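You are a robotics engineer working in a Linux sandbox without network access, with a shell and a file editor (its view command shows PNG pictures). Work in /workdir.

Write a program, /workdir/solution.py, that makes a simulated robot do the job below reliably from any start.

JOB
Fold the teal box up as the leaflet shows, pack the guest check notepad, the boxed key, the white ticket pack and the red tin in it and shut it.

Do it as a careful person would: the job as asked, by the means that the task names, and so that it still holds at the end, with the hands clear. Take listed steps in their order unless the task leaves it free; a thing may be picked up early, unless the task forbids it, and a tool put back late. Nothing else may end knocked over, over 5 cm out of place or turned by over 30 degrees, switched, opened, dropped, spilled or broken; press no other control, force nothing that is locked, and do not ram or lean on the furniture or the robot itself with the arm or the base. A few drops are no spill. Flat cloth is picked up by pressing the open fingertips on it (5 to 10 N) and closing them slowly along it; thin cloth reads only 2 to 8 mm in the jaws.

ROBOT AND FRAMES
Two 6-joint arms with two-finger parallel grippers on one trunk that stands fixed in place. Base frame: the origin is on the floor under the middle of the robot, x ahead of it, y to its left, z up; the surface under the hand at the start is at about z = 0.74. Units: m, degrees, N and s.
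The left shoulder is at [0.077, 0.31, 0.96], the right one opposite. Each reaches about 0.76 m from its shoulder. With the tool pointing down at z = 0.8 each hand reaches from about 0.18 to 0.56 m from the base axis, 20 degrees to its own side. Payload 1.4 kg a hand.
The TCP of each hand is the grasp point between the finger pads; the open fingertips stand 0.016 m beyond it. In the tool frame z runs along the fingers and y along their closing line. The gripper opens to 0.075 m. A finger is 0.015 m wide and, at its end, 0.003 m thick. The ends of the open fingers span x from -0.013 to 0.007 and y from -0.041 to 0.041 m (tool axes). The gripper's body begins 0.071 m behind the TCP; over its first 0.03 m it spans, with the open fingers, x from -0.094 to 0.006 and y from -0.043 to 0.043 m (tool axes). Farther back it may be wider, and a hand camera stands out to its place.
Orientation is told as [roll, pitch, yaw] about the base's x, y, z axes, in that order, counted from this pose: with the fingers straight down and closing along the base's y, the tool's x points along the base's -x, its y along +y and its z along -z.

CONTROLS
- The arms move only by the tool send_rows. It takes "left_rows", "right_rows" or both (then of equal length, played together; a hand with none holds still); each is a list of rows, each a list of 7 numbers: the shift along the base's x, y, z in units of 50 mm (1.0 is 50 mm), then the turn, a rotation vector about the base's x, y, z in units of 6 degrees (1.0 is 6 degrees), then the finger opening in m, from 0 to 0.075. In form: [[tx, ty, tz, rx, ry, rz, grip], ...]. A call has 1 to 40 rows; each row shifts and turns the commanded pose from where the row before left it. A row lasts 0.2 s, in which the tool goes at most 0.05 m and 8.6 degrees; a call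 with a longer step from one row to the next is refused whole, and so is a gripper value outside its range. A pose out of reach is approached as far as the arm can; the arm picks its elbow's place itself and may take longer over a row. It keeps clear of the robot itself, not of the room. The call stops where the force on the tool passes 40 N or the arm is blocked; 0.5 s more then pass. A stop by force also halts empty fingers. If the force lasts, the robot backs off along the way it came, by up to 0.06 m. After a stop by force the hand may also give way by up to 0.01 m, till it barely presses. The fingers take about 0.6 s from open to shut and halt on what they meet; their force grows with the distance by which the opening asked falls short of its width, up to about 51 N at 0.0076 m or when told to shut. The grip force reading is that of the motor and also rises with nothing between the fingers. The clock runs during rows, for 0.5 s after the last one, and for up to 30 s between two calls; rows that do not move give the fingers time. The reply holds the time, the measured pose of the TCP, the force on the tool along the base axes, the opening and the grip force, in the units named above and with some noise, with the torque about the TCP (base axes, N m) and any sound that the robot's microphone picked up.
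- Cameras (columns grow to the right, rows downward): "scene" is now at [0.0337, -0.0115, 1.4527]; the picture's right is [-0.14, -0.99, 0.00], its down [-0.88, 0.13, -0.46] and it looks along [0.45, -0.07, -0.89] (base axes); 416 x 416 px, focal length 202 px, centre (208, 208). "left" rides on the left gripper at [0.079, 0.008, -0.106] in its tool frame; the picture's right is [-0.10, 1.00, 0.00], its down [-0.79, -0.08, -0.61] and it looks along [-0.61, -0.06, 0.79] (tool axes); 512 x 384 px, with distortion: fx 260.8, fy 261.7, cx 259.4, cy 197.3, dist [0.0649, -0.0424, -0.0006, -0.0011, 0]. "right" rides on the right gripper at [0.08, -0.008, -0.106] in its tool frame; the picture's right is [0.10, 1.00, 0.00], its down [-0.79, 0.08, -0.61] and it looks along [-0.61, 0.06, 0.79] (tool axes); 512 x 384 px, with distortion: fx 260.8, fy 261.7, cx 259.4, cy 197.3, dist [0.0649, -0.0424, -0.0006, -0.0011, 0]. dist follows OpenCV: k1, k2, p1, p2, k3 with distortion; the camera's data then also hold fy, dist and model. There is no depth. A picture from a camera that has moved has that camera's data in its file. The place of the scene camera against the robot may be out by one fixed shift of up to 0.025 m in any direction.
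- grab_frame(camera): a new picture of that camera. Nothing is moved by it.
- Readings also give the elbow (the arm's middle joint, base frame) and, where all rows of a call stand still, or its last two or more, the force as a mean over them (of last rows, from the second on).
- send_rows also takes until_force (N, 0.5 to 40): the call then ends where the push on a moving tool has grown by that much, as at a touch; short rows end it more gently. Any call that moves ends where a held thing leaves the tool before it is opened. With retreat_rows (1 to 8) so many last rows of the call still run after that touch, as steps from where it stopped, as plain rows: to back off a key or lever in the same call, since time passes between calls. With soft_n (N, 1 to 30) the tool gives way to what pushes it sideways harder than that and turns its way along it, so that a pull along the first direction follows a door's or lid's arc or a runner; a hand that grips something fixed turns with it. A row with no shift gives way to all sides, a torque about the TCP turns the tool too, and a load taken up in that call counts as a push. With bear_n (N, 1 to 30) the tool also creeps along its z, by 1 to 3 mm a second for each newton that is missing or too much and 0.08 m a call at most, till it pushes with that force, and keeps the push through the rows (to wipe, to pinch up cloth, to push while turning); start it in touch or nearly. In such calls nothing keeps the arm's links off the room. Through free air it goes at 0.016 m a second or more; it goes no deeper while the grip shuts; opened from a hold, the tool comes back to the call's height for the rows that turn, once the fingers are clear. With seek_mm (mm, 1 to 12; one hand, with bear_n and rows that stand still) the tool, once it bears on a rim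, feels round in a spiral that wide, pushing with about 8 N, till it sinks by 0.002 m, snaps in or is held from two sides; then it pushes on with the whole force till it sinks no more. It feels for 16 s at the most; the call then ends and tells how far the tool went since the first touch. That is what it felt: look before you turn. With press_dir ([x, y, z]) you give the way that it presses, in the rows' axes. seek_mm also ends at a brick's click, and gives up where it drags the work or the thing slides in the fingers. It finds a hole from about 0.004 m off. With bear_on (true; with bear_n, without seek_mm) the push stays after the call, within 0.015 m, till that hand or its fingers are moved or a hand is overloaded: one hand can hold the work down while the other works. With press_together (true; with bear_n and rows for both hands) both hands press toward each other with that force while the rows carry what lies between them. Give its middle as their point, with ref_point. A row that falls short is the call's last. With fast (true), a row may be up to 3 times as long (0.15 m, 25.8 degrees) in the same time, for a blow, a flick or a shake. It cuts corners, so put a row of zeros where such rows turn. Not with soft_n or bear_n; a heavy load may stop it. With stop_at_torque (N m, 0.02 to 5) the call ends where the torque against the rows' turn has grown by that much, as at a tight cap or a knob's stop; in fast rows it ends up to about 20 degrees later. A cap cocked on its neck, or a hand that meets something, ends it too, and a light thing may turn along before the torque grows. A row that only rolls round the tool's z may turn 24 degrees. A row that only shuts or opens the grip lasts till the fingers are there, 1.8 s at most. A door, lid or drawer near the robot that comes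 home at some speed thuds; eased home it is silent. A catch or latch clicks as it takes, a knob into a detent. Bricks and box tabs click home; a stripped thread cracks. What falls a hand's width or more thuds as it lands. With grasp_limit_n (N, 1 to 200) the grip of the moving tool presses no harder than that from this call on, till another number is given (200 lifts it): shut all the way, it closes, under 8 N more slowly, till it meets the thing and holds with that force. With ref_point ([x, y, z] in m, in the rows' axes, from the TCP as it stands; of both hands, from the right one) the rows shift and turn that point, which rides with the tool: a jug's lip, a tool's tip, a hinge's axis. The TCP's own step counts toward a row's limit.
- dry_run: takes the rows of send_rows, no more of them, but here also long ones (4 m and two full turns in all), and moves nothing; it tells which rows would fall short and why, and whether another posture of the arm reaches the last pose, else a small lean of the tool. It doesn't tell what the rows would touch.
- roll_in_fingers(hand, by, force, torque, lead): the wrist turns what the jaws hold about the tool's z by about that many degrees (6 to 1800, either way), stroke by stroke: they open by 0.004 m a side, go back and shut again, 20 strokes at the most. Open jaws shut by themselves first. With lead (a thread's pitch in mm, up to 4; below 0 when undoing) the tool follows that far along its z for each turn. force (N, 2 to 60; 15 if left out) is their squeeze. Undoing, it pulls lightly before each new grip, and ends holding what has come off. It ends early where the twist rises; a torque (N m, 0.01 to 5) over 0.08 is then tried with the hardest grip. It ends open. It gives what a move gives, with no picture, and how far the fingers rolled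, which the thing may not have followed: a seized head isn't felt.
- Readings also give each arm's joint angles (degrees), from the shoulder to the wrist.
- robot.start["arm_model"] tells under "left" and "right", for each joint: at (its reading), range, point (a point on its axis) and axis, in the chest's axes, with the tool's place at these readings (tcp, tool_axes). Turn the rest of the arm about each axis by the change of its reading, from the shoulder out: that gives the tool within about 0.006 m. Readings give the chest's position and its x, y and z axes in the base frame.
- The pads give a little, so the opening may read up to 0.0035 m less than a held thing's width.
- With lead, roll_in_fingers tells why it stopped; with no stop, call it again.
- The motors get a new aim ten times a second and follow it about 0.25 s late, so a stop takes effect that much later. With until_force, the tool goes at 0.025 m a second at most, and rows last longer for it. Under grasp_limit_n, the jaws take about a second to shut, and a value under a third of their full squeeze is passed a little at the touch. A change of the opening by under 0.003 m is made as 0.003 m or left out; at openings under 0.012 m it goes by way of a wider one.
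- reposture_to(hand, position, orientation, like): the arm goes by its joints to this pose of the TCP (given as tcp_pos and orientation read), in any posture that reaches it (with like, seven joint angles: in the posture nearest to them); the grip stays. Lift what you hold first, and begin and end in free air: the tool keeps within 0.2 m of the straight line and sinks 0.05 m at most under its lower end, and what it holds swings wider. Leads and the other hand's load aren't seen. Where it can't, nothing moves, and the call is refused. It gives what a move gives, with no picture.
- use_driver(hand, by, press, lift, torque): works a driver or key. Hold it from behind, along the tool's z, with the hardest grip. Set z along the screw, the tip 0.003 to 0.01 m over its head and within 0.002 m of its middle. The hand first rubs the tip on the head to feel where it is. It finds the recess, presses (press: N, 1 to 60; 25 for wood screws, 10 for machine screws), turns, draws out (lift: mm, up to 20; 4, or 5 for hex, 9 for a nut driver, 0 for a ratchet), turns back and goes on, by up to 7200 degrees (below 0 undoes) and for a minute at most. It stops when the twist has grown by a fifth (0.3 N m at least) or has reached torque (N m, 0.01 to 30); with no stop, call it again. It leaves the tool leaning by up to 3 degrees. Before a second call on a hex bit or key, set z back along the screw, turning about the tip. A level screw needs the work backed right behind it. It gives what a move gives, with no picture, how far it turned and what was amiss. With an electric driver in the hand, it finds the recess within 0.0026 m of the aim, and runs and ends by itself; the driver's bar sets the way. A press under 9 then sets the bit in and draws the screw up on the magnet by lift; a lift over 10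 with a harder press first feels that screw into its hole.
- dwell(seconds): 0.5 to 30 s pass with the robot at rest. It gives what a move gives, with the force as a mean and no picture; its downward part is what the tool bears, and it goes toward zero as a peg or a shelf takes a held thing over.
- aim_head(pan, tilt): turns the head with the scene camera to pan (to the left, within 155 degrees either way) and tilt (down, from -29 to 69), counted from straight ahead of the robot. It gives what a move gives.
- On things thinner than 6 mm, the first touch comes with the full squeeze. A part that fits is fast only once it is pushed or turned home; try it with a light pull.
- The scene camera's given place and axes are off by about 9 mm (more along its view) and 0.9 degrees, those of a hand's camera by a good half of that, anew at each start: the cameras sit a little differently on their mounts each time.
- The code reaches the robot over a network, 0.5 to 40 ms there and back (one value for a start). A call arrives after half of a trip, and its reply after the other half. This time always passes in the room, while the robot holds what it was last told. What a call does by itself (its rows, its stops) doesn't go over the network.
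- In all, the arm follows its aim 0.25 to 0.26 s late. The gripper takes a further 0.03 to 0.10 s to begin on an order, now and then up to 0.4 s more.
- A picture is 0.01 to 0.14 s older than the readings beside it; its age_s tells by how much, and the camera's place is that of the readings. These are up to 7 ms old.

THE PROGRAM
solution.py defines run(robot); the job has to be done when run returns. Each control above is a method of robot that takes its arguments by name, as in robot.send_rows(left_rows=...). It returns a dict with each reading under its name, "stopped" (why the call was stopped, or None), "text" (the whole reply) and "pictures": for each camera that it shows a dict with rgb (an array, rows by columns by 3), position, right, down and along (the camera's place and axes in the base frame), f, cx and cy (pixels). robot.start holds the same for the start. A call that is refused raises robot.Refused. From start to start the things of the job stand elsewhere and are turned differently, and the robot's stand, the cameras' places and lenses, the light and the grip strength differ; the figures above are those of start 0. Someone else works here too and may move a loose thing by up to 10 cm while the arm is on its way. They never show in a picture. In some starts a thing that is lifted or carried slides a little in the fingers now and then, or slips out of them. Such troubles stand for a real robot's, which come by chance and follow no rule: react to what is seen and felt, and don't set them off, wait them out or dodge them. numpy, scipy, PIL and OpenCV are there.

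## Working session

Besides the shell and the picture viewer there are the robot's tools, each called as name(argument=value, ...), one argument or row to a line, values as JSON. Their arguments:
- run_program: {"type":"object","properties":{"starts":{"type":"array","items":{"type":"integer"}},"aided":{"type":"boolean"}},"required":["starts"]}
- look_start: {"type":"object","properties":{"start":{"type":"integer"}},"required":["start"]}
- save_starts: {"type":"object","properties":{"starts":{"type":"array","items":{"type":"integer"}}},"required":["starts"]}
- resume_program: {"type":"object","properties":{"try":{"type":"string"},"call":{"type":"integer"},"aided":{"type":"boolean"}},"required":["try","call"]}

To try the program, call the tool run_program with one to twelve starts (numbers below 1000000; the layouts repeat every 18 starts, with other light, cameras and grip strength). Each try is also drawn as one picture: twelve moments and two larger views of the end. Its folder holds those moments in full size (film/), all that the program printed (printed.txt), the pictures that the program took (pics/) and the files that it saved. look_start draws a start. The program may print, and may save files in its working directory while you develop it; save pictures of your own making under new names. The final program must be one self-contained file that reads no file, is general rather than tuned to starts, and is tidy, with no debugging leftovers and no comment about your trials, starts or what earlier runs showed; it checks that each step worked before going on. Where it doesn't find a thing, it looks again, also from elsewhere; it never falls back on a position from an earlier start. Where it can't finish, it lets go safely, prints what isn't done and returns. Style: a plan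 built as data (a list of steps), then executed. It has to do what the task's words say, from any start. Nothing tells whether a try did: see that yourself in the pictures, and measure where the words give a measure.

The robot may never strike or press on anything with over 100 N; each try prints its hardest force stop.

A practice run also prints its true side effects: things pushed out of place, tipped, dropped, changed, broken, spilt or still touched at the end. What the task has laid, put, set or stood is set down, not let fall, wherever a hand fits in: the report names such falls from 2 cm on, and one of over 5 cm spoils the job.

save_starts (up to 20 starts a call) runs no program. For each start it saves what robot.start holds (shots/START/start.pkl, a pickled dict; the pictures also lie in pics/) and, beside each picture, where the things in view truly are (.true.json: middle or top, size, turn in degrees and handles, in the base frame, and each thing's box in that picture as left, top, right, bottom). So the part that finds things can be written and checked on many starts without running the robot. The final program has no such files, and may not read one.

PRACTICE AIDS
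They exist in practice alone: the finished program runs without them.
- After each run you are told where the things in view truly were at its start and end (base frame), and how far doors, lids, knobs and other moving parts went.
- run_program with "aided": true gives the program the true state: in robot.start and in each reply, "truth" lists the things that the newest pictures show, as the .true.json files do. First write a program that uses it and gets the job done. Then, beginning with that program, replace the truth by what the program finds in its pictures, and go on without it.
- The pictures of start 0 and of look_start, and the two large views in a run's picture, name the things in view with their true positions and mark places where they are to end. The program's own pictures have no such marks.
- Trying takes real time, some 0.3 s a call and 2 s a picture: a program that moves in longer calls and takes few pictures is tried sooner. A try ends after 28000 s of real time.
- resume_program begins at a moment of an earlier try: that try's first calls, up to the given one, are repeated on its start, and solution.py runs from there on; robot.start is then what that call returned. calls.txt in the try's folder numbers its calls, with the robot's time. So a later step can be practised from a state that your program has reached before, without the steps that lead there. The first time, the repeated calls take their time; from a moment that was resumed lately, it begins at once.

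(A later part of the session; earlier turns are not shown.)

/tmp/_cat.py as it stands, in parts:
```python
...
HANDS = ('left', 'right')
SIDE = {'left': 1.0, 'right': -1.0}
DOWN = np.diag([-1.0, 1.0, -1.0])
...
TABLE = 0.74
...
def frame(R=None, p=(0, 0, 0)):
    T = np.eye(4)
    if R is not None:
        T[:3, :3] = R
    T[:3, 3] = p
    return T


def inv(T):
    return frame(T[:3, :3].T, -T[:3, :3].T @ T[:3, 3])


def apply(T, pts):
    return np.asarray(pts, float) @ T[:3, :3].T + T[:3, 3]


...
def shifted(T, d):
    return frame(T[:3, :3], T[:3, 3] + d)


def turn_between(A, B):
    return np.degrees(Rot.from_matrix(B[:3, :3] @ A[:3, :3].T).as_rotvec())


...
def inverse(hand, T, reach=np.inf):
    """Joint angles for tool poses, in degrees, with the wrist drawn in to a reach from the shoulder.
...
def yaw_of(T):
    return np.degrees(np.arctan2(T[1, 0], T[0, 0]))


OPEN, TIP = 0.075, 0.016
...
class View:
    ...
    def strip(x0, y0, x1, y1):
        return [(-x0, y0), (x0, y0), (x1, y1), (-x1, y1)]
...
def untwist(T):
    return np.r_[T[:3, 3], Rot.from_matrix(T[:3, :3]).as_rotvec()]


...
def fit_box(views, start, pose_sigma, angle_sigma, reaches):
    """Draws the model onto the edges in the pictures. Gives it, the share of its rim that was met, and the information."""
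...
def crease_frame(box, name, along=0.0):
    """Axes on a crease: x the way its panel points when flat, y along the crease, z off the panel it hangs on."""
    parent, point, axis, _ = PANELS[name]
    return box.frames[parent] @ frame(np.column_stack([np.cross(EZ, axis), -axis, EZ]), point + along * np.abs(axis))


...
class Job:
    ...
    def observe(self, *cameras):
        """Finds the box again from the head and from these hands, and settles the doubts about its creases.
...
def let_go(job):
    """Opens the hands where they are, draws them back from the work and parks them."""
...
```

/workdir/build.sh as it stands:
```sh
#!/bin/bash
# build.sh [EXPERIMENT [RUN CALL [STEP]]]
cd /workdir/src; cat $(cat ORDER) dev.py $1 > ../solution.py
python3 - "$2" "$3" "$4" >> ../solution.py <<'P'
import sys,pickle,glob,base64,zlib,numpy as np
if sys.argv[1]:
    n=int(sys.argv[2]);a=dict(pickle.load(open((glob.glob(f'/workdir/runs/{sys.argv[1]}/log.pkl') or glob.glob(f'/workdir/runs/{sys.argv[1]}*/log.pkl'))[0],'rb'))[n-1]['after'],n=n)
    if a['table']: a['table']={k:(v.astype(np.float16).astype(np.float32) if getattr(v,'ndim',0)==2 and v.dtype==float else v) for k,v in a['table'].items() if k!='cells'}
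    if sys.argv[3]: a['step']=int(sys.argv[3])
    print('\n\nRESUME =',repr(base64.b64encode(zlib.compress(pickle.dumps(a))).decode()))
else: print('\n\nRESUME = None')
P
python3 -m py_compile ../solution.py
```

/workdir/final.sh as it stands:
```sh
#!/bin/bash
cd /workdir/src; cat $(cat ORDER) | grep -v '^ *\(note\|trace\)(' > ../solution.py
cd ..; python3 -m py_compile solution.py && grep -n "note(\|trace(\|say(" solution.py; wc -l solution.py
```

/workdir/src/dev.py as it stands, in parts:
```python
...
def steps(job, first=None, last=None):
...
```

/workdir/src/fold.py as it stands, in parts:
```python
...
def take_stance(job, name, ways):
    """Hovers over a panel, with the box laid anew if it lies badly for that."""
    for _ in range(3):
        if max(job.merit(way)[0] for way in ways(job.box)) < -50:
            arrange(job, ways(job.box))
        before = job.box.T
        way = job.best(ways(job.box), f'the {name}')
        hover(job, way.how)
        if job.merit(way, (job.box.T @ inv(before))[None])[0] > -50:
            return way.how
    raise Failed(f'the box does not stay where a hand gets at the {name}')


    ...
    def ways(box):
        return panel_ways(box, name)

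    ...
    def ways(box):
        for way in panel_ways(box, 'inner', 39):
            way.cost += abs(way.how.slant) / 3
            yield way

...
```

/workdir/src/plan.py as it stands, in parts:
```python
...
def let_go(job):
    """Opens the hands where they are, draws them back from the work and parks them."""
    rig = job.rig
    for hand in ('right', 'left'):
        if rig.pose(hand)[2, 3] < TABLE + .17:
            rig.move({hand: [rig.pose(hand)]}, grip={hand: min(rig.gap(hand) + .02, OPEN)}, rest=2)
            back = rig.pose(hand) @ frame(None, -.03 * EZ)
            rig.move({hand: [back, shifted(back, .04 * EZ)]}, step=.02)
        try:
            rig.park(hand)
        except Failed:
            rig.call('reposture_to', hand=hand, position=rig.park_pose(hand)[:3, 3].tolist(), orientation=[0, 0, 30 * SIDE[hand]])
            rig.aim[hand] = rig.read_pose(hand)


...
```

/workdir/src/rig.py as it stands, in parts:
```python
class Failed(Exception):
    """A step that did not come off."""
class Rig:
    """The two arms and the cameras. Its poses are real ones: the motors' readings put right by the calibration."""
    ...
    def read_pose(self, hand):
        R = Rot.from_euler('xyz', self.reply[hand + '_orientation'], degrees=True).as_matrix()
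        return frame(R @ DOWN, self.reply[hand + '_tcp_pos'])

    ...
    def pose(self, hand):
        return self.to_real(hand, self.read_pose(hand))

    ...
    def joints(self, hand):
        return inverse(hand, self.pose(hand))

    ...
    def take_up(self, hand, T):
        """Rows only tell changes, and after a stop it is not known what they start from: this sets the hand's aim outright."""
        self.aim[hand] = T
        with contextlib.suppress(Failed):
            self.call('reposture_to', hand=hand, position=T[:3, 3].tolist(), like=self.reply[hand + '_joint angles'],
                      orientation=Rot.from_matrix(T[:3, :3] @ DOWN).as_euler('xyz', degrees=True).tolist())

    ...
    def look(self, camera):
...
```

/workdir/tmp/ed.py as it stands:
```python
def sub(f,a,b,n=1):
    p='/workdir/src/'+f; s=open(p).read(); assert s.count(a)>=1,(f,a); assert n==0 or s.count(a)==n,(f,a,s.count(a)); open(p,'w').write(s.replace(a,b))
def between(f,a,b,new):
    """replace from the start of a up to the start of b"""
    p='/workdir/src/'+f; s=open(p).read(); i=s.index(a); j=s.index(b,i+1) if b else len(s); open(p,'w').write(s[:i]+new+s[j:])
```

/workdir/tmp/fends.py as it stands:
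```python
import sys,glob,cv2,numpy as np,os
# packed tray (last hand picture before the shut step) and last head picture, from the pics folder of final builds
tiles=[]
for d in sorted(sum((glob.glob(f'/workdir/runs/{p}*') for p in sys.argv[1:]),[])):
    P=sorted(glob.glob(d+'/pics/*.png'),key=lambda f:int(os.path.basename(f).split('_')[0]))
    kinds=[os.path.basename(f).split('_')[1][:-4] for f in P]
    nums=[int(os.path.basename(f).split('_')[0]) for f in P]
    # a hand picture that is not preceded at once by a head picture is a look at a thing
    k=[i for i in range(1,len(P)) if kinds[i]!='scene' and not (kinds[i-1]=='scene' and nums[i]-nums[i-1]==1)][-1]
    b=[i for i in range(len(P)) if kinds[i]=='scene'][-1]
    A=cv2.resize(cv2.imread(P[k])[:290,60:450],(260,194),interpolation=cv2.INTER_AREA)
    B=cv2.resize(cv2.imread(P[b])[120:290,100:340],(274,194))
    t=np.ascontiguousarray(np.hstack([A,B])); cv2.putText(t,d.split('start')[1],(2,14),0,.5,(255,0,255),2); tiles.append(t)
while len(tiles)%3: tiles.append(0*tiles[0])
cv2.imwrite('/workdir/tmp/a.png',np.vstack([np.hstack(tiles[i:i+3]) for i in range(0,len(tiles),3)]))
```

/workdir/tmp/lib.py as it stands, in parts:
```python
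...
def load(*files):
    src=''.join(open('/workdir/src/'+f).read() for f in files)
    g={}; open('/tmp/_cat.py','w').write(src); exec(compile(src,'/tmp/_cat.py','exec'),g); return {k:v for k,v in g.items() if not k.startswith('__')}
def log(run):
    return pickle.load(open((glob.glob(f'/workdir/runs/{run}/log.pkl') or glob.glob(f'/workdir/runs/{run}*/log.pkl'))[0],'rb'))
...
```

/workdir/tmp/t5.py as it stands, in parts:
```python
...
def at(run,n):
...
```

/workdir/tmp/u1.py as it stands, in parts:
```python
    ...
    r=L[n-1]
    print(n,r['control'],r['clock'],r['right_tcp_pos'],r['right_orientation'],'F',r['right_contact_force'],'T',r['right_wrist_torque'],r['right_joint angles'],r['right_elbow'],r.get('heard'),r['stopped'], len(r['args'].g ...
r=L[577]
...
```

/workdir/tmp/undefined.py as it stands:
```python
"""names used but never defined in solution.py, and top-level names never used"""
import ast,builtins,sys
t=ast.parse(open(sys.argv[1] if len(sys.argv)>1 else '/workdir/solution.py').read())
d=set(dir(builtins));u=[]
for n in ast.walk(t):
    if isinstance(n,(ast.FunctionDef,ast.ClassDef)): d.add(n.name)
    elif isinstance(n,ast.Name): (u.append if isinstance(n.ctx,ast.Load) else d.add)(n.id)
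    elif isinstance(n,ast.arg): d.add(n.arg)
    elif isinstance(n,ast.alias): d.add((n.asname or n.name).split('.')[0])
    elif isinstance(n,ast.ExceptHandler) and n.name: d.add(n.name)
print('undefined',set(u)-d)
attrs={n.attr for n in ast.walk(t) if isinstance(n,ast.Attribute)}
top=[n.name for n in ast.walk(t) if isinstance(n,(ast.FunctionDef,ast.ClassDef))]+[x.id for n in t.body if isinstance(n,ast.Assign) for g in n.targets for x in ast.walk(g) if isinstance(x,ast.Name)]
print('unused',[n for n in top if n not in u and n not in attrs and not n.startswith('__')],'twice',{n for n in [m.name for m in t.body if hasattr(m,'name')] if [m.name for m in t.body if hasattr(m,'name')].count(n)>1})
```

```bash
cd /workdir && head -24 runs/112_start3047/dev.txt | cut -c1-260; echo ...; grep -n "STEP\|FAILED\|! stop" runs/112_start3047/dev.txt | cut -c1-200; echo ...; tail -14 runs/112_start3047/dev.txt | cut -c1-260; cat tmp/t5.py | head -30
```

```text
#0 STEP 0 find the box t=0
#36 STEP 1 find the things t=73
#37   spot guest check notepad scene (0.525,0.141,10) 1.48 
#38   spot boxed key scene (0.364,0.145,172) 1.29 
#39   spot white ticket pack scene (0.657,0.157,68) 1.69 
#40   spot red tin scene (0.624,0.067,-8) 1.46 
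#41 STEP 2 fold up one side t=73
#41  choose the side- right side- along 0.000 slant 0 flip 1 cost 0.0 room 30 merit 9.0
#44   see right (0.426,-0.184,-167) shares [0.81]  
#47    side- planted [-14  -4  61  -6] lean -1.7 gap 75.0 0.0 F [-1  0 14] 0.71 
#50   ! stop ['pry', 'take_panel', 'fold_panel'] stopped in row 1 (right hand): the force on the tool passed its limit at 40 N (the readings are from after the []
#51    side- pry [-11   3  52   4] lean 1.6 gap 62.7 0.0 F [ 0  1 -1] 0.01 
#52  choose the side- right side- along 0.000 slant 0 flip 1 cost 0.0 room 30 merit 8.5
#55   see right (0.425,-0.185,-167) shares [0.76, 0.78, 0.71, 0.66] [148, 149, 115, 88] side-:0>2
#58    side- planted [-15  -4  60  -6] lean -1.9 gap 74.8 0.0 F [ 2 -1 15] 0.53 
#61    side- pry [-3 -6 24 -5] lean 1.7 gap 27.3 0.4 F [ 0 -1 20] 0.62 
#62  choose the side- right side- along 0.000 slant 0 flip 1 cost 0.0 room 30 merit 8.6
#65   see right (0.427,-0.185,-167) shares [0.76, 0.76, 0.7, 0.67] [150, 147, 118, 90] side-:0>2
#68    side- planted [-16  -4  59  -6] lean -1.7 gap 75.0 0.0 F [ 0  1 15] 0.75 
#73    side- pry [-3 -2  4  1] lean 21.2 gap 7.5 0.1 F [-1 -1 13] 0.20 
#74  choose the side- right side- along 0.000 slant 0 flip 1 cost 0.0 room 30 merit 8.3
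#77   see right (0.436,-0.183,-167) shares [0.76, 0.75, 0.73, 0.68] [159, 153, 131, 91] side-:0>2
#80    side- planted [-15  -4  60  -7] lean -1.9 gap 75.0 0.0 F [ 3 -1 16] 0.48 
#85    side- pry [-7 -2 22 10] lean 22.1 gap 31.2 0.0 F [2 0 6] 0.37 
...
1:#0 STEP 0 find the box t=0
2:#36 STEP 1 find the things t=73
7:#41 STEP 2 fold up one side t=73
11:#50   ! stop ['pry', 'take_panel', 'fold_panel'] stopped in row 1 (right hand): the force on the tool passed its limit at 40 N (the readings are from after the []
51:#175 STEP 3 turn the box so that its lid is on the left t=303
55:#185 STEP 4 fold up the other side t=323
66:#217   ! stop ['climb', 'take_panel', 'fold_panel'] stopped in row 5 (right hand): the held thing left the tool; the commanded pose is now the measured one []
86:#287 STEP 5 loosen the inner wall t=479
113:#367 STEP 6 turn in the ears t=600
132:#421 STEP 7 fold up the front wall and roll the inner wall over the ears t=724
157:#478 STEP 8 fold up the first wing t=815
177:#540 STEP 9 fold up the second wing t=912
208:#630   ! stop ['travel', 'hover', 'take_stance'] stopped in row 7 (right hand): the force on the tool passed its limit at 40 N (the readings are from after the []
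209:#631 FAILED an arm was stopped on its way: stopped in row 7 (right hand): the force on the tool passed its limit at 40 N (the readings are from after the stop); the commanded pose is now the measu
210:#633   ! stop ['let_go', 'carry_out', 'steps'] stopped in row 4 (right hand): the force on the tool passed its limit at 40 N (the readings are from after the []
211:#635   ! stop ['travel', 'park', 'let_go'] stopped in row 6 (right hand): the force on the tool passed its limit at 40 N (the readings are from after the []
232:#709 STEP 10 fold up the flap t=1179
245:#751 STEP 11 fold up the back wall t=1238
253:#768 FAILED the front wall is not between the fingers
257:#777 FAILED the front wall is not between the fingers
261:#786 FAILED the front wall is not between the fingers
265:#795 FAILED the front wall is not between the fingers
...
#772   see (0.442,-0.304,30) shares [0.7]  
#772  choose the front wall right front along 0.000 slant 0 flip -1 cost 3.3 room 30 merit 8.0
#775   see right (0.443,-0.303,30) shares [0.64]  
#777 FAILED the front wall is not between the fingers
#781   see (0.437,-0.296,30) shares [0.71]  
#781  choose the front wall right front along 0.000 slant 0 flip -1 cost 3.3 room 30 merit 8.5
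#784   see right (0.438,-0.295,30) shares [0.62]  
#786 FAILED the front wall is not between the fingers
#790   see (0.435,-0.290,30) shares [0.68]  
#790  choose the front wall right front along 0.000 slant 0 flip -1 cost 3.3 room 30 merit 8.7
#793   see right (0.434,-0.290,30) shares [0.6]  
#795 FAILED the front wall is not between the fingers
#795 STOPPED the front wall is not between the fingers
#795 END t=1301 4, the hardest at 40 N
import sys,re,time; sys.path.insert(0,'tmp')
from lib import *
import numpy as np
G=load(*CORE,'dev.py'); globals().update(G)
np.set_printoptions(precision=3,suppress=True,linewidth=200)
def at(run,n):
    L=log(run); r=L[n-1]
    class R:
        start=r; Refused=KeyError
    job=Job(R()); 
    a=dict(r['after'])
    if not a['table']:
        a['table']=next(x['after']['table'] for x in L[n::-1] if x.get('after',{}).get('table'))
    restore(job,a); return job
if __name__=='__main__':
  for n in (618,621):
    job=at('097_start1042',n); name=TIN
    job.things[name]=level(*((.666,.077) if n==618 else (.667,.079)),-8)
    table, start = job.rig.table, job.things[name]
    box = table.distance([job.box.corners(n) for n in NAMES])
    taken = np.minimum(box, table.distance([footprint(n, T) for n, T in job.things.items() if n != name]))
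    goals = np.array([shifted(start, [*polar(far, bearing), 0]) for far in (.04, .07, .11, .15) for bearing in range(0, 360, 15)])
    swept = np.array([apply_all(start + share * (goals - start), top_points(name)) for share in np.linspace(0, 1, 6)])
    room = np.min([table.read(taken, swept), table.clearance(swept), table.inset(swept) - .01], 0).min(2)
    worths = np.max([job.merit(way, goals) for hand in HANDS for way in grip_ways(name, hand)], 0) + 300 * np.minimum(room[-1], .025)
    worths += 100 * np.minimum(table.read(box, swept[-1]).min(1), .06) - 20 * np.linalg.norm((goals - start)[:, :2, 3], axis=1)
    free = np.flatnonzero((room.min(0) >= np.minimum(room[0], .012)) & (room[-1] > .012))
    t=time.time()
    for i,k in enumerate(free[np.argsort(-worths[free])]):
        ways=list(drag_ways(job, name, (goals[k] - start)[:3, 3]))
```

```bash
cd /workdir && sed -n 200,214p runs/112_start3047/dev.txt | cut -c1-170; cat > tmp/c1.py <<'P'
import sys; sys.path.insert(0,'tmp')
from t5 import *
run='112_start3047'
L=log(run)
job=at(run,40); rig=job.rig
for h in HANDS: print(h,'offsets',rig.offsets[h],'base',rig.bases[h][:3,3]*1000,'mount',untwist(rig.mounts[h])*[1000,1000,1000,57.3,57.3,57.3])
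print('scene',untwist(rig.mounts['scene'])*[1000,1000,1000,57.3,57.3,57.3])
for n in list(range(628,637))+list(range(763,770))+list(range(793,796)):
    r=L[n-1]
    print(n,r['control'],r['right_tcp_pos'],r['right_orientation'],r['right_contact_force'],r['right_finger_gap'],r['right_joint angles'])
job=at(run,795); rig=job.rig
K=crease_frame(job.box,'front')
print('box',job.box.T[:3,3],yaw_of(job.box.T),'tip in crease',apply(inv(K)@rig.pose('right'),[0,0,TIP]))
P
python3 tmp/c1.py
```

```text
#605   see right (0.521,-0.324,23) shares [0.52, 0.5, 0.52, 0.52] [54, 53, 42, 38] wing+:0>4
#608    wing+ planted [-12  -4  60  -6] lean -2.0 gap 71.9 0.1 F [-2  1 15] 0.66 
#613    wing+ pry [-8 -2 20 10] lean 22.7 gap 31.0 0.1 F [ 0 -1 10] 0.28 
#614  choose the wing+ right wing+ along 0.215 slant 0 flip 1 cost 0.0 room 30 merit 1.2
#617   see right (0.525,-0.320,22) shares [0.46, 0.44, 0.39, 0.46] [21, 19, 17, 25] wing+:0>6
#622    wing+ planted [-12  -3  58  -5] lean -1.7 gap 70.4 0.1 F [ 2  0 15] 0.77 
#628    wing+ pry [-13  -1  24  21] lean 30.3 gap 43.1 9.0 F [-2  0 13] 0.54 
#629  choose the wing+ right wing+ along 0.225 slant 0 flip 1 cost 0.3 room 30 merit -4.9
#630   ! stop ['travel', 'hover', 'take_stance'] stopped in row 7 (right hand): the force on the tool passed its limit at 40 N (the readings are from after the []
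#631 FAILED an arm was stopped on its way: stopped in row 7 (right hand): the force on the tool passed its limit at 40 N (the readings are from after the stop); the comma
#633   ! stop ['let_go', 'carry_out', 'steps'] stopped in row 4 (right hand): the force on the tool passed its limit at 40 N (the readings are from after the []
#635   ! stop ['travel', 'park', 'let_go'] stopped in row 6 (right hand): the force on the tool passed its limit at 40 N (the readings are from after the []
#638   see (0.518,-0.325,22) shares [0.75, 0.75] [185, 184] wing+:13>12
#638  arrange fold_panel (0.518,-0.325,22) worth 4.3 best 12.0 (0.510,-0.320,30) gain 7.5
#638  slide right side- along 0.000 slant 0 flip -1 cost 0.0 room 30 (0.518,-0.325,22) -> (0.510,-0.320,30)
left offsets [-0.068  0.064 -0.143  3.177  1.678  2.763] base [12.741 -2.949 -5.069] mount [ 2.916 -1.858  4.65   0.304  0.444  0.207]
right offsets [ 0.131 -0.333  0.384  6.538  0.828 -4.728] base [28.475  5.375 -4.556] mount [ 3.433 -2.556  6.783 -0.345 -0.211 -0.367]
scene [12.242  8.105 13.811  0.214 -0.672  0.408]
628 send_rows [0.5336, -0.0777, 0.788] [37.6, 3.2, -71.0] [-1.8, -1.1, 13.0] 0.0431 [19.7, 42.1, 0.0, 107.2, -7.0, 87.9, 92.5]
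629 send_rows [0.5728, -0.0627, 0.8402] [10.1, 2.0, -72.9] [-6.1, -3.1, 0.1] 0.075 [19.9, 69.4, 0.0, 29.2, 71.1, 88.5, 93.1]
630 send_rows [0.6175, -0.0445, 0.8562] [22.8, 2.6, -72.4] [-0.2, -0.4, -1.3] 0.075 [20.1, 67.7, 0.0, 32.5, 56.9, 88.6, 93.4]
631 reposture_to [0.6074, -0.0484, 0.8378] [19.4, 2.4, -72.6] [0.0, -0.1, -1.6] 0.075 [20.2, 68.8, 0.0, 33.3, 58.4, 88.7, 93.4]
632 send_rows [0.6042, -0.0496, 0.8314] [18.3, 2.2, -72.7] [5.5, 2.0, 0.0] 0.075 [20.2, 69.3, 0.0, 33.3, 58.9, 88.8, 93.4]
633 send_rows [0.5889, -0.0552, 0.8595] [16.3, 2.1, -72.9] [4.0, 2.1, 0.2] 0.075 [20.2, 64.9, 0.0, 35.1, 63.6, 88.8, 93.5]
634 reposture_to [0.582, -0.0579, 0.8394] [13.2, 2.0, -73.0] [2.9, 1.2, -0.2] 0.075 [20.1, 67.3, 0.0, 34.2, 65.2, 88.7, 93.5]
635 send_rows [0.5814, -0.0572, 0.83] [12.6, 2.0, -72.9] [-2.9, -0.8, -1.3] 0.075 [20.2, 68.7, 0.0, 33.5, 65.2, 88.7, 93.5]
636 reposture_to [0.5801, -0.0579, 0.8215] [11.7, 2.0, -72.9] [2.5, 0.8, -0.2] 0.075 [20.2, 70.1, 0.0, 32.4, 65.7, 88.7, 93.4]
763 grab_frame [0.3324, -0.3493, 0.8719] [8.5, 0.3, -64.5] [0.4, -0.5, -0.5] 0.035 [-20.5, 7.4, 0.0, 122.8, 44.1, 83.7, 44.4]
764 send_rows [0.465, -0.3676, 0.8535] [-2.2, -2.5, 25.0] [-0.4, -0.5, 0.4] 0.035 [-6.1, 40.3, 0.0, 78.7, 57.8, 90.6, -31.0]
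765 grab_frame [0.465, -0.3676, 0.8535] [-2.2, -2.5, 25.0] [-0.4, -0.5, 0.4] 0.035 [-6.1, 40.3, 0.0, 78.7, 57.8, 90.6, -31.0]
766 grab_frame [0.465, -0.3676, 0.8535] [-2.2, -2.5, 25.0] [-0.4, -0.5, 0.4] 0.035 [-6.1, 40.3, 0.0, 78.7, 57.8, 90.6, -31.0]
767 send_rows [0.4681, -0.3674, 0.8112] [-2.9, -2.2, 25.3] [0.3, 0.0, 8.1] 0.035 [-5.7, 44.1, 0.0, 82.3, 50.3, 91.4, -30.9]
768 send_rows [0.4729, -0.3719, 0.812] [-4.4, -3.1, 25.1] [1.1, -1.3, 5.4] 0.0 [-5.9, 43.7, 0.0, 82.7, 48.7, 92.2, -31.0]
769 send_rows [0.4562, -0.3598, 0.8162] [-3.3, 0.9, 24.7] [0.7, -1.1, -0.1] 0.02 [-4.2, 43.4, 0.0, 82.9, 52.9, 93.3, -28.9]
793 grab_frame [0.4581, -0.3414, 0.8524] [-1.7, -2.6, 25.4] [-0.3, 0.1, -0.3] 0.035 [-2.9, 38.3, 0.0, 82.2, 56.4, 90.2, -28.3]
794 send_rows [0.459, -0.3438, 0.8111] [-2.3, -2.6, 25.3] [1.2, 1.2, 7.7] 0.035 [-3.0, 41.7, 0.0, 86.4, 48.5, 90.8, -28.3]
795 send_rows [0.4646, -0.3504, 0.8117] [-4.6, -3.2, 25.2] [1.3, -0.3, 7.2] 0.0 [-3.2, 41.4, 0.0, 86.8, 46.8, 92.5, -28.3]
box [ 0.434 -0.29   0.74 ] 30.162502119082458 tip in crease [-0.009 -0.005  0.056]
```

```bash
cd /workdir && sed -n 1,40p tmp/u4.py | cut -c1-170 | head -24; cat > tmp/c2.py <<'P'
import sys; sys.path.insert(0,'tmp')
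from t5 import *
def view_of(job,r,camera):
    rig=job.rig; rig.reply={**rig.reply,**r}
    rig.call=lambda control,**kw:r
    return Rig.look(rig,camera)
def disagreements(run,every=1,quiet=False):
    L=log(run); out=[]
    ns=[n for n in range(41,len(L)) if L[n-1]['control']=='grab_frame' and L[n-1]['args']['camera']=='right' and L[n-2]['control']=='grab_frame' and 'observe' in L[n-1]['stack']]
    for n in ns[::every]:
        job=at(run,n); box=job.box
        S=view_of(job,L[n-2],'scene'); H=view_of(job,L[n-1],'right')
        sigma={k:3 if abs(a)>3 else .5 for k,a in box.angles.items()}
        f=lambda vs,b:fit_box(vs,b,(.015,.015,.0015,.4,.4,5),sigma,(20,14,10,7,5,4,3,3))[:2]
        s,ss=f([S],box)
        h,hs=max((f([H],box.at(shifted(box.T,(dx,dy,0)))) for dx,dy in((0,0),(.012,0),(-.012,0),(0,.012),(0,-.012))),key=lambda x:x[1])
        p=job.rig.pose('right')[:3,3]*(1,1,0)+(0,0,TABLE)
        d=lambda a,b:(apply(a.T@inv(b.T),p)-p)*1000
        q=job.rig.joints('right')
        out.append((n,d(h,s),d(h,box),ss,hs,q))
        if not quiet: print(n,'hand-scene',d(h,s).round(0),'hand-used',d(h,box).round(0),f'{ss:.2f} {hs:.2f}',q.round(0))
    return out
if __name__=='__main__': disagreements(sys.argv[1],int(sys.argv[2]))
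P
python3 tmp/c2.py 112_start3047 3
```

```text
from t5 import *
import cv2
from lib import sheet
ims=[]
def view_at(run,n):
    job=at(run,n); r=log(run)[n-1]
    job.rig.robot.grab_frame=lambda camera,r=r: r
    return job, job.rig.look(r['args']['camera'])
def draw(view,job,Ts,name=KEY):
    im=view.rgb.copy(); k=2 if view.camera=='scene' else 1
    for T,c in Ts:
        P=footprint(name,T)+THICK*T[:3,2]
        cv2.polylines(im,[view.project(P).round().astype(np.int32)],True,c,1)
    for n in ('floor','side+','side-'):
        cv2.polylines(im,[view.project(job.box.corners(n)).round().astype(np.int32)],True,(255,255,0),1)
    if view.camera=='scene':
        u,v=view.project(job.box.T[:3,3]).astype(int); im=cv2.resize(im[v-48:v+48,u-64:u+64],(512,384),interpolation=cv2.INTER_CUBIC)
    return im
if __name__=='__main__':
  run='106_start3004'
  for n in (580,582,605,611):
    job,view=view_at(run,n); job.brought.add(KEY)
    T,s=search(job,KEY,view,job.things[KEY][:3,3],.12)
    print(n,view.camera,apply(inv(job.box.T),T[:3,3]),s)
44 hand-scene [3. 1. 0.] hand-used [-0.  0.  0.] 0.79 0.84 [11. 62. 44. 73. 90. 88.]
77 hand-scene [4. 0. 0.] hand-used [ 1. -0.  0.] 0.78 0.77 [11. 64. 43. 74. 90. 88.]
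114 hand-scene [ 8. -1. -0.] hand-used [ 3. -2. -0.] 0.81 0.64 [11. 79. 13. 89. 90. 89.]
160 hand-scene [-0.  1.  1.] hand-used [-0. -0.  1.] 0.76 0.62 [11. 66. 36. 77. 90. 88.]
185 hand-scene [0. 0. 0.] hand-used [-0.  0. -0.] 0.84 0.65 [ 4. 34. 88. 59. 88.  4.]
213 hand-scene [0. 4. 1.] hand-used [0. 0. 1.] 0.83 0.66 [35. 52. 65. 63. 90. 35.]
254 hand-scene [-0.  6. -0.] hand-used [-0.  4.  0.] 0.76 0.56 [32. 51. 65. 63. 90. 32.]
290 hand-scene [-0. -2. -1.] hand-used [ 0. -1. -0.] 0.78 0.57 [ 1. 31. 90. 59. 88.  2.]
315 hand-scene [ 0. -0. -0.] hand-used [-0.  0.  1.] 0.73 0.52 [  1.  56.  58.  67.  90. -43.]
353 hand-scene [ 2. -2. -1.] hand-used [-1. -1. -1.] 0.73 0.56 [  1.  58.  53.  69.  90. -44.]
378 hand-scene [ 1. -2.  0.] hand-used [ 0. -1.  0.] 0.79 0.68 [  0.   6. 126.  46.  89.  70.]
404 hand-scene [-1.  7.  1.] hand-used [0. 0. 1.] 0.82 0.73 [ 41.  10. 125.  45.  91. -69.]
433 hand-scene [-1.  1.  1.] hand-used [0. 1. 1.] 0.84 0.85 [ 22.   0. 132.  46.  91. -82.]
478 hand-scene [ 3.  0. -1.] hand-used [ 1. -0. -1.] 0.74 0.74 [  3.  51.  73.  82.  95. -10.]
492 hand-scene [-1.  1. -1.] hand-used [-0. -0. -1.] 0.93 0.81 [ 20.  12. 128.  39.  89.  95.]
540 hand-scene [-1.  1. -1.] hand-used [-0.  0. -1.] 0.97 0.81 [ 20.  14. 125.  41.  90.  95.]
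553 hand-scene [0. 4. 2.] hand-used [-0.  1.  1.] 0.83 0.90 [ 30.  62.  45.  73.  90. -85.]
591 hand-scene [6. 5. 1.] hand-used [ 0. -0.  2.] 0.73 0.65 [20. 79. 13. 89. 89. 87.]
641 hand-scene [ 3. -5. -1.] hand-used [ 2. -5. -1.] 0.80 0.58 [-16.  26.  98.  56.  85.  51.]
670 hand-scene [ 2. -0.  1.] hand-used [-4. -1.  0.] 0.72 0.64 [ 34.  64.  42.  77.  95. -85.]
712 hand-scene [ 1.  5. -1.] hand-used [ 0.  0. -1.] 0.46 0.93 [39. 34. 94. 54. 89.  7.]
751 hand-scene [ 0. -3. -1.] hand-used [-0. -0. -1.] 0.44 0.97 [41. 38. 88. 57. 88.  8.]
766 hand-scene [-0. -0. -1.] hand-used [-0.  0. -1.] 0.64 0.66 [ -5.  47.  69.  68.  91. -35.]
793 hand-scene [ 1.  1. -1.] hand-used [ 0.  1. -2.] 0.58 0.63 [ -2.  45.  72.  67.  91. -32.]
```

```bash
cd /workdir && cat > tmp/c3.py <<'P'
import sys; sys.path.insert(0,'tmp')
from t5 import *
run=sys.argv[1]; L=log(run)
ns=[n for n in range(3,len(L)) if L[n-1]['control']=='grab_frame' and L[n-1]['args']['camera']=='right']
for n in ns[::int(sys.argv[2])]+ns[-5:]:
    r=L[n-1]; A=r['after']['aim']['right']
    R=Rot.from_euler('xyz',r['right_orientation'],degrees=True).as_matrix(); P=frame(R@DOWN,r['right_tcp_pos'])
    print(n,((P-A)[:3,3]*1000).round(0),turn_between(A,P).round(1),(inverse('right',P)-inverse('right',A)).round(1),inverse('right',A).round(0))
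P
python3 tmp/c3.py 112_start3047 5
```

```text
4 [ 2. -0. -0.] [-0.3  0.1  0.2] [ 0.4  0.3 -0.3 -0.2  0.2  0.2] [-38.   2.  98.  80.  90.  -8.]
14 [0. 1. 0.] [0.1 0.2 0.2] [ 0.1  0.1 -0.3  0.5 -0.2 -0. ] [ 22.  -1. 141.  15. 118. -43.]
65 [-2. -1. -4.] [-0.   0.4 -0. ] [-0.1  0.1  0.7 -0.4 -0.1 -0.1] [11. 54. 61. 59. 89. 93.]
129 [-1.  1.  3.] [ 0.2 -0.4 -0. ] [ 0.  -0.9  1.1 -0.6 -0.1  0.1] [11. 59. 50. 64. 89. 93.]
185 [ 0.  1. -2.] [-0.2  0.3  0.2] [ 0.2  0.5 -0.2  0.   0.2  0. ] [ 4. 27. 96. 50. 87.  8.]
239 [1. 2. 4.] [ 0.4 -0.3  0.1] [ 0.1 -0.2 -0.5  0.2 -0.2 -0. ] [34. 45. 76. 52. 89. 38.]
299 [-1.  1. -2.] [ 0.   0.3 -0.2] [ 0.2  0.2  0.2 -0.1  0.   0.3] [  1.   9. 121.  42.  87.  51.]
353 [-2. -2. -2.] [-0.2  0.4 -0.1] [-0.2  0.1  0.5 -0.1  0.2 -0.1] [  0.  50.  67.  56.  89. -40.]
394 [ 1. -1.  2.] [ 0.2 -0.2 -0. ] [-0.2 -0.3  0.1 -0.2 -0.1 -0.1] [23. 44. 73. 57. 89. 98.]
439 [1. 1. 4.] [-0.2  0.1  0.4] [ 0.2 -0.1 -0.8  1.   0.2 -0.2] [-10.  37.  90.  46.  89. -19.]
492 [4. 2. 2.] [ 0.6 -0.3 -0. ] [-0.2  0.2 -0.6 -0.  -0.5 -0.1] [ 21.   7. 134.  33.  89. 101.]
550 [ 0.  3. -2.] [0.2 0.3 0. ] [ 0.4  0.3  0.1 -0.   0.   0.4] [-22.  22. 104.  46.  87.  48.]
605 [-0.  1. -3.] [ 0.6  0.5 -0.1] [-0.1  0.6 -0.4  0.1 -0.7  0.1] [20. 61. 47. 65. 89. 92.]
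670 [-17.  13.   6.] [-4.4 -0.7 -0.9] [ 3.8  0.3 -1.4  3.   4.6  4.2] [ 31.  54.  60.  59.  89. -83.]
732 [-16.  14.   6.] [-0.8  4.2  0.1] [ 2.1  2.2 -4.6  6.  -2.1  2.3] [ 41.  31. 100.  42.  89.  13.]
775 [-15.  14.   6.] [-0.5  3.8 -0.7] [ 1.9 -0.4 -0.4  4.5  1.1  2.5] [ -7.  40.  80.  53.  89. -32.]
763 [-19.  15.   3.] [4.1 1.  0.5] [-0.5 -2.6  3.1  1.9 -3.6 -0.5] [-20.  10. 120.  42.  87.  45.]
766 [-18.  13.   6.] [-0.8  3.7 -0.4] [ 1.9 -1.2  0.9  3.9  1.4  2.2] [ -8.  41.  78.  54.  89. -33.]
775 [-15.  14.   6.] [-0.5  3.8 -0.7] [ 1.9 -0.4 -0.4  4.5  1.1  2.5] [ -7.  40.  80.  53.  89. -32.]
784 [-16.  15.   6.] [-0.4  3.9 -0.6] [ 2.1 -0.5 -0.3  4.6  1.   2.7] [ -6.  39.  82.  52.  89. -31.]
793 [-15.  14.   5.] [-0.6  3.8 -0.3] [ 2.1 -0.2 -0.6  4.5  1.1  2.3] [ -5.  39.  83.  52.  89. -31.]
```

```bash
cd /workdir && cat > tmp/c4.py <<'P'
import sys; sys.path.insert(0,'tmp')
from t5 import *
run=sys.argv[1]; L=log(run)
for n in range(int(sys.argv[2]),int(sys.argv[3])):
    r=L[n-1]; A=r['after']['aim']['right']
    R=Rot.from_euler('xyz',r['right_orientation'],degrees=True).as_matrix(); P=frame(R@DOWN,r['right_tcp_pos'])
    t=r['text'].split('clock')[0].strip().replace('\n',' | ')
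    print(n,r['control'],r['stack'][2:5],len(r['args'].get('right_rows',[])),((P-A)[:3,3]*1000).round(0),turn_between(A,P).round(1),inverse('right',A).round(0),'::',t[:330])
P
python3 tmp/c4.py 112_start3047 629 645
```

```text
629 send_rows ['right', 'pry', 'take_panel'] 8 [11.  5. 16.] [ 1.7 -2.7 -0. ] [20. 69. 33. 71. 89. 93.] :: 
630 send_rows ['travel', 'hover', 'take_stance'] 7 [0. 0. 0.] [0. 0. 0.] [20. 68. 33. 57. 89. 93.] :: 
631 reposture_to ['move', 'travel', 'hover'] 0 [-10.  -4. -18.] [-1.2  3.2 -0.1] [20. 68. 33. 57. 89. 93.] :: 
632 send_rows ['let_go', 'carry_out', 'steps'] 3 [-3. -1. -6.] [-0.5  1.  -0.1] [20. 69. 33. 58. 89. 93.] :: 
633 send_rows ['let_go', 'carry_out', 'steps'] 4 [0. 0. 0.] [0. 0. 0.] [20. 65. 35. 64. 89. 94.] :: 
634 reposture_to ['move', 'let_go', 'carry_out'] 0 [ -7.  -3. -20.] [-1.   2.9  0. ] [20. 65. 35. 64. 89. 94.] :: 
635 send_rows ['travel', 'park', 'let_go'] 21 [0. 0. 0.] [0. 0. 0.] [20. 69. 34. 65. 89. 93.] :: 
636 reposture_to ['move', 'travel', 'park'] 0 [-1. -1. -8.] [-0.3  0.9  0. ] [20. 69. 34. 65. 89. 93.] :: 
637 reposture_to ['steps', 'main', 'run'] 0 [0. 0. 0.] [0. 0. 0.] [-38.   2.  98.  75.  90.  -8.] :: 
638 grab_frame ['carry_out', 'steps', 'main'] 0 [0. 0. 0.] [0. 0. 0.] [-38.   2.  98.  75.  90.  -8.] :: taken
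639 send_rows ['travel', 'slide', 'arrange'] 13 [-16.  13.   7.] [4.  0.2 0.7] [-18.  24. 101.  46.  88.  55.] :: 
640 grab_frame ['slide', 'arrange', 'fold_panel'] 0 [-16.  13.   7.] [4.  0.2 0.7] [-18.  24. 101.  46.  88.  55.] :: taken
641 grab_frame ['slide', 'arrange', 'fold_panel'] 0 [-16.  13.   7.] [4.  0.2 0.7] [-18.  24. 101.  46.  88.  55.] :: taken
642 send_rows ['right', 'slide', 'arrange'] 5 [-16.  12.   9.] [3.9 0.1 0.5] [-18.  32. 109.  30.  88.  55.] :: 
643 send_rows ['right', 'slide', 'arrange'] 3 [-16.  13.   8.] [4.  0.2 0.5] [-18.  32. 109.  30.  88.  55.] :: 
644 send_rows ['right', 'slide', 'arrange'] 5 [-17.  14.   8.] [4.1 0.8 0.2] [-19.  34. 107.  31.  87.  46.] :: 
```

```bash
cd /workdir && grep -n -B1 -A1 reposture runs/111_start3047/calls.txt | awk '{printf "%s:%s ", $1, substr($4,1,4)}' | sed 's/[0-9]*[-:]\([0-9]*:\)/\1/g'; echo; cat > tmp/c5.py <<'P'
import sys,glob,pickle; sys.path.insert(0,'tmp')
from t5 import *
rows=[]
for d in sorted(glob.glob('runs/109_*')+glob.glob('runs/102_*')+glob.glob('runs/100_*')):
    L=pickle.load(open(d+'/log.pkl','rb'))
    for n,r in enumerate(L[:-1],1):
        if r['control']=='send_rows' and 'travel' in r['stack'][:3] and not r['stopped'] and 'after' in r and len(r['args'].get('right_rows') or r['args'].get('left_rows'))<40:
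            for h in HANDS:
                if h+'_rows' in r['args']:
                    A=r['after']['aim'][h]
                    R=Rot.from_euler('xyz',r[h+'_orientation'],degrees=True).as_matrix(); P=frame(R@DOWN,r[h+'_tcp_pos'])
                    rows.append((np.linalg.norm((P-A)[:3,3])*1000,np.linalg.norm(turn_between(A,P)),d[5:],n,r['stack'][3:5]))
a=np.array([r[:2] for r in rows]); print(len(a),np.percentile(a,[50,90,99,99.9,100],axis=0).T)
for r in sorted(rows,key=lambda r:-r[0])[:6]: print(f'{r[0]:.0f} {r[1]:.1f}',*r[2:])
P
python3 tmp/c5.py; grep "choose the side-\|side- pry\|see right" runs/112_start3047/dev.txt | head -36 | sed 's/right side- along.*room 30//; s/shares.*//' | awk '{$1=""; printf "%s |", $0} /pry/ {print ""}' | cut -c1-170
```

```text
522:send 523:repo 524:send -: 748:send 749:repo 750:send 751:repo 752:repo 753:grab -: 885:send 886:repo 887:send 
3447 [[ 2.599  5.059 12.044 15.344 19.558]
 [ 0.376  0.662  2.35   2.636  2.792]]
20 2.1 102_start3009 580 ['fly', 'approach']
18 1.9 100_start1103 689 ['fly', 'approach']
17 1.6 100_start1104 317 ['hover', 'take_stance']
15 2.5 100_start1105 656 ['fly', 'set_down']
15 2.4 100_start1105 735 ['fly', 'set_down']
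15 2.7 100_start1105 704 ['fly', 'set_down']
 choose the side- merit 9.0 | see right (0.426,-0.184,-167) | side- pry [-11 3 52 4] lean 1.6 gap 62.7 0.0 F [ 0 1 -1] 0.01 |
 choose the side- merit 8.5 | see right (0.425,-0.185,-167) | side- pry [-3 -6 24 -5] lean 1.7 gap 27.3 0.4 F [ 0 -1 20] 0.62 |
 choose the side- merit 8.6 | see right (0.427,-0.185,-167) | side- pry [-3 -2 4 1] lean 21.2 gap 7.5 0.1 F [-1 -1 13] 0.20 |
 choose the side- merit 8.3 | see right (0.436,-0.183,-167) | side- pry [-7 -2 22 10] lean 22.1 gap 31.2 0.0 F [2 0 6] 0.37 |
 choose the side- merit 6.3 | see right (0.443,-0.182,-168) | side- pry [-9 -3 28 13] lean 23.1 gap 40.7 0.1 F [-2 -1 13] 0.39 |
 choose the side- merit 2.7 | see right (0.445,-0.182,-168) | side- pry [-8 -1 36 24] lean 30.0 gap 50.6 9.9 F [2 0 9] 0.35 |
 choose the side- merit 2.5 | see right (0.443,-0.183,-167) | choose the side- merit 2.7 | see right (0.437,-0.185,-167) | choose the side- merit 6.2 | see right (0.432,-
```

```bash
cd /workdir && python3 - <<'P'
import sys; sys.path.insert(0,'tmp')
from ed import *
sub('plan.py','''orientation=[0, 0, 30 * SIDE[hand]])
            rig.aim[hand] = rig.read_pose(hand)
''','''orientation=[0, 0, 30 * SIDE[hand]])
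        rig.take_up(hand, rig.read_pose(hand))
''',1)
sub('plan.py','draws them back from the work and parks them."""','draws them back from the work, parks them and sets their aims afresh."""',1)
sub('fold.py','''for way in ways(job.box)) < -50:
            arrange''','''for way in ways(job.box)) < 0:
            arrange''',1)
P
diff -r src old/src20 | grep '^[<>]' | cut -c1-150; cat src/e_survey.py; sed -n '/^def steps/,$p' src/dev.py | cut -c1-160; grep -n "rig.aim\[\|self.aim\b" src/*.py | grep -v "dev.py\|e_" | cut -c1-150
```

```text
<     text = f"   {s.name} {tag} {tips.round().astype(int)} lean {s.lean(rig):.1f} gap {g * 1000:.1f} {rig.reply['right_grip_force']} F {F.round().ast
>     text = f"   {s.name} {tag} {tips.round().astype(int)} lean {s.lean(rig):.1f} gap {g * 1000:.1f} {rig.reply['right_grip_force']} F {F.round().ast
<         if max(job.merit(way)[0] for way in ways(job.box)) < 0:
>         if max(job.merit(way)[0] for way in ways(job.box)) < -50:
<     """Opens the hands where they are, draws them back from the work, parks them and sets their aims afresh."""
>     """Opens the hands where they are, draws them back from the work and parks them."""
<         rig.take_up(hand, rig.read_pose(hand))
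>             rig.aim[hand] = rig.read_pose(hand)
>     def torque(self, hand):
>         return np.array(self.reply[hand + '_wrist_torque'])
> 


def main(job):
    steps(job, 0, 0)
def steps(job, first=None, last=None):
    for k in range(STATE['step'] if first is None else first, len(PLAN) if last is None else last + 1):
        what, step, arguments = PLAN[k]
        STATE['step'] = k
        say(f'STEP {k} {what}', f"t={job.rig.reply['clock']:.0f}")
        carry_out(job, step, arguments)
    print('done', len(LOG))


def main(job):
    steps(job)


def run(robot):
    global JOB
    job = JOB = Job(robot)
    if RESUME:
        import zlib
        r = pickle.loads(zlib.decompress(base64.b64decode(RESUME)))
        restore(job, r)
        LOG.extend({'control': 'none', 'text': ''} for _ in range(r['n']))
    try:
        main(job)
    except Failed as e:
        print('STOPPED in step', STATE['step'], e)
        say('STOPPED', e)
    except Exception:
        print(traceback.format_exc(limit=-3))
        say(traceback.format_exc())
    finally:
        snapshot()
        say('END', f"t={job.rig.reply['clock']:.0f}", job.rig.reply.get('stops so far'))
        pickle.dump(LOG, open('log.pkl', 'wb'))
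src/rig.py:15:        self.aim = {h: self.read_pose(h) for h in HANDS}
src/rig.py:57:        return self.to_real(hand, self.aim[hand])
src/rig.py:71:        last, rows = {h: self.aim[h] for h in stations[0]}, []
src/rig.py:84:            poses = [self.aim[h]] + [row[h][0] for row in rows]
src/rig.py:92:            self.aim[h], self.grip[h] = T, gap
src/rig.py:94:            self.aim = {h: self.read_pose(h) for h in HANDS}
src/rig.py:102:        self.aim[hand] = T
src/rig.py:112:        ways = {h: [self.to_motor(h, T) for T in paths.get(h, ())] or [self.aim[h]] for h in HANDS}
```

```bash
cd /workdir && cat > src/e_tmp.py <<'P'


def main(job):
    rig = job.rig
    park = rig.park

    def refuse(*hands):
        rig.park = park
        raise Failed('injected')

    rig.park = refuse
    let_go(job)
    job.observe()
    steps(job, 9)
P
./build.sh e_tmp.py 112_start3047 631 9
```

```text
(no output)
```

resume_program(
  try="112_start3047",
  call=631,
  aided=false,
)

```text
start 3047: the program ran to its end; ended at 1634 s after 307 calls; force stops 3, the hardest at 40 N; side effects: none; picture: runs/113_start3047/film.png
truly, at the start (base frame, m): teal box middle [0.424, -0.185, 0.741], turned -167.0 degrees; guest check notepad middle [0.521, 0.139, 0.748], turned -79.0 degrees; teal box inside top [0.424, -0.186, 0.742], turned -167.0 degrees; boxed key middle [0.365, 0.148, 0.748], turned 172.0 degrees; white ticket pack middle [0.651, 0.155, 0.748], turned 156.0 degrees; red tin middle [0.628, 0.068, 0.748], turned -110.0 degrees; teal box right front ear middle [0.276, -0.116, 0.741], turned to -0.0 degrees (shut 90.0, open 0.0); teal box right side middle [0.299, -0.214, 0.741], turned to 0.0 degrees (shut 90.0, open 0.0); teal box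 front wall middle [0.4, -0.085, 0.741], turned to -0.0 degrees (shut 90.0, open 0.0); teal box wall top middle [0.393, -0.056, 0.741], turned to -0.0 degrees (shut 90.0, open 0.0); teal box inner wall middle [0.387, -0.028, 0.741], turned to -0.0 degrees (shut 90.0, open 0.0); teal box right back ear middle [0.322, -0.313, 0.741], turned to 0.0 degrees (shut 90.0, open 0.0); teal box back wall middle [0.447, -0.284, 0.741], turned to -0.0 degrees (shut 90.0, open 0.0); teal box left front ear middle [0.525, -0.057, 0.741], turned to -0.0 degrees (shut 90.0, open 0.0); teal box left side middle [0.549, -0.155, 0.741], turned to 0.0 degrees (shut 90.0, open 0.0); teal box right lid wing middle [0.355, -0.411, 0.741], turned to 0.0 degrees (shut 90.0, open 0.0)
truly, at the end (base frame, m): red tin middle [0.424, -0.263, 0.766], turned 22.0 degrees; teal box left lid wing middle [0.356, -0.335, 0.774], turned to 95.5 degrees (shut 90.0, open 0.0); teal box left side middle [0.352, -0.34, 0.769], turned to 89.4 degrees (shut 90.0, open 0.0); short divider middle [0.366, -0.625, 0.755], turned -90.0 degrees; teal box wall top middle [0.476, -0.355, 0.796], turned to 88.0 degrees (shut 90.0, open 0.0); teal box lid middle [0.438, -0.286, 0.795], turned to 93.0 degrees (shut 90.0, open 0.0); short divider middle [0.4, -0.625, 0.755], turned -90.0 degrees; teal box lid flap middle [0.473, -0.349, 0.77], turned to 86.9 degrees (shut 90.0, open 0.0); teal box inner wall middle [0.475, -0.352, 0.769], turned to 91.3 degrees (shut 90.0, open 0.0); teal box front wall middle [0.477, -0.357, 0.769], turned to 89.5 degrees (shut 90.0, open 0.0); divider rest middle [0.4, -0.625, 0.746], turned -90.0 degrees; long divider middle [0.434, -0.625, 0.755], turned -90.0 degrees; teal box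 back wall middle [0.405, -0.225, 0.769], turned to 87.9 degrees (shut 90.0, open 0.0); teal box right lid wing middle [0.525, -0.243, 0.774], turned to 91.0 degrees (shut 90.0, open 0.0); teal box right side middle [0.53, -0.243, 0.769], turned to 89.4 degrees (shut 90.0, open 0.0); keepsake box lid middle [0.569, -0.612, 0.756], turned -88.0 degrees
truly, parts that move: teal box right front ear turns from 90 (shut) to 0 (open) degrees: -0 at the start, -27.7 to 153 on the way, 89.6 at the end; teal box right side turns from 90 (shut) to 0 (open) degrees: 0 at the start, 0 to 149.6 on the way, 89.4 at the end; teal box front wall turns from 90 (shut) to 0 (open) degrees: -0 at the start, -0.3 to 90.5 on the way, 89.5 at the end; teal box wall top turns from 90 (shut) to 0 (open) degrees: -0 at the start, -0.1 to 89.1 on the way, 88 at the end; teal box inner wall turns from 90 (shut) to 0 (open) degrees: -0 at the start, -0.1 to 127.5 on the way, 91.3 at the end; teal box right back ear turns from 90 (shut) to 0 (open) degrees: 0 at the start, -27.7 to 150.7 on the way, 90 at the end; teal box back wall turns from 90 (shut) to 0 (open) degrees: -0 at the start, -2 to 90.4 on the way, 87.9 at the end; teal box left front ear turns from 90 (shut) to 0 (open) degrees: -0 at the start, -10.3 to 152.3 on the way, 89.6 at the end
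done 938
```

```bash
cd /workdir && grep "FAILED\|! stop" runs/113_start3047/dev.txt | cut -c1-110; cp -r src old/src21; ./final.sh; python3 tmp/undefined.py; cp solution.py old/final114.py
```

```text
#633   ! stop ['let_go', 'main', 'run'] stopped in row 4 (right hand): the force on the tool passed its limit 
#677   ! stop ['overbend', 'fold_panel', 'carry_out'] stopped in row 2 (right hand): the held thing left the t
#856   ! stop ['lower', 'set_down', 'carry'] stopped in row 1 (left hand): the held thing left the tool; the c
2400 solution.py
undefined set()
unused ['run'] twice set()
```

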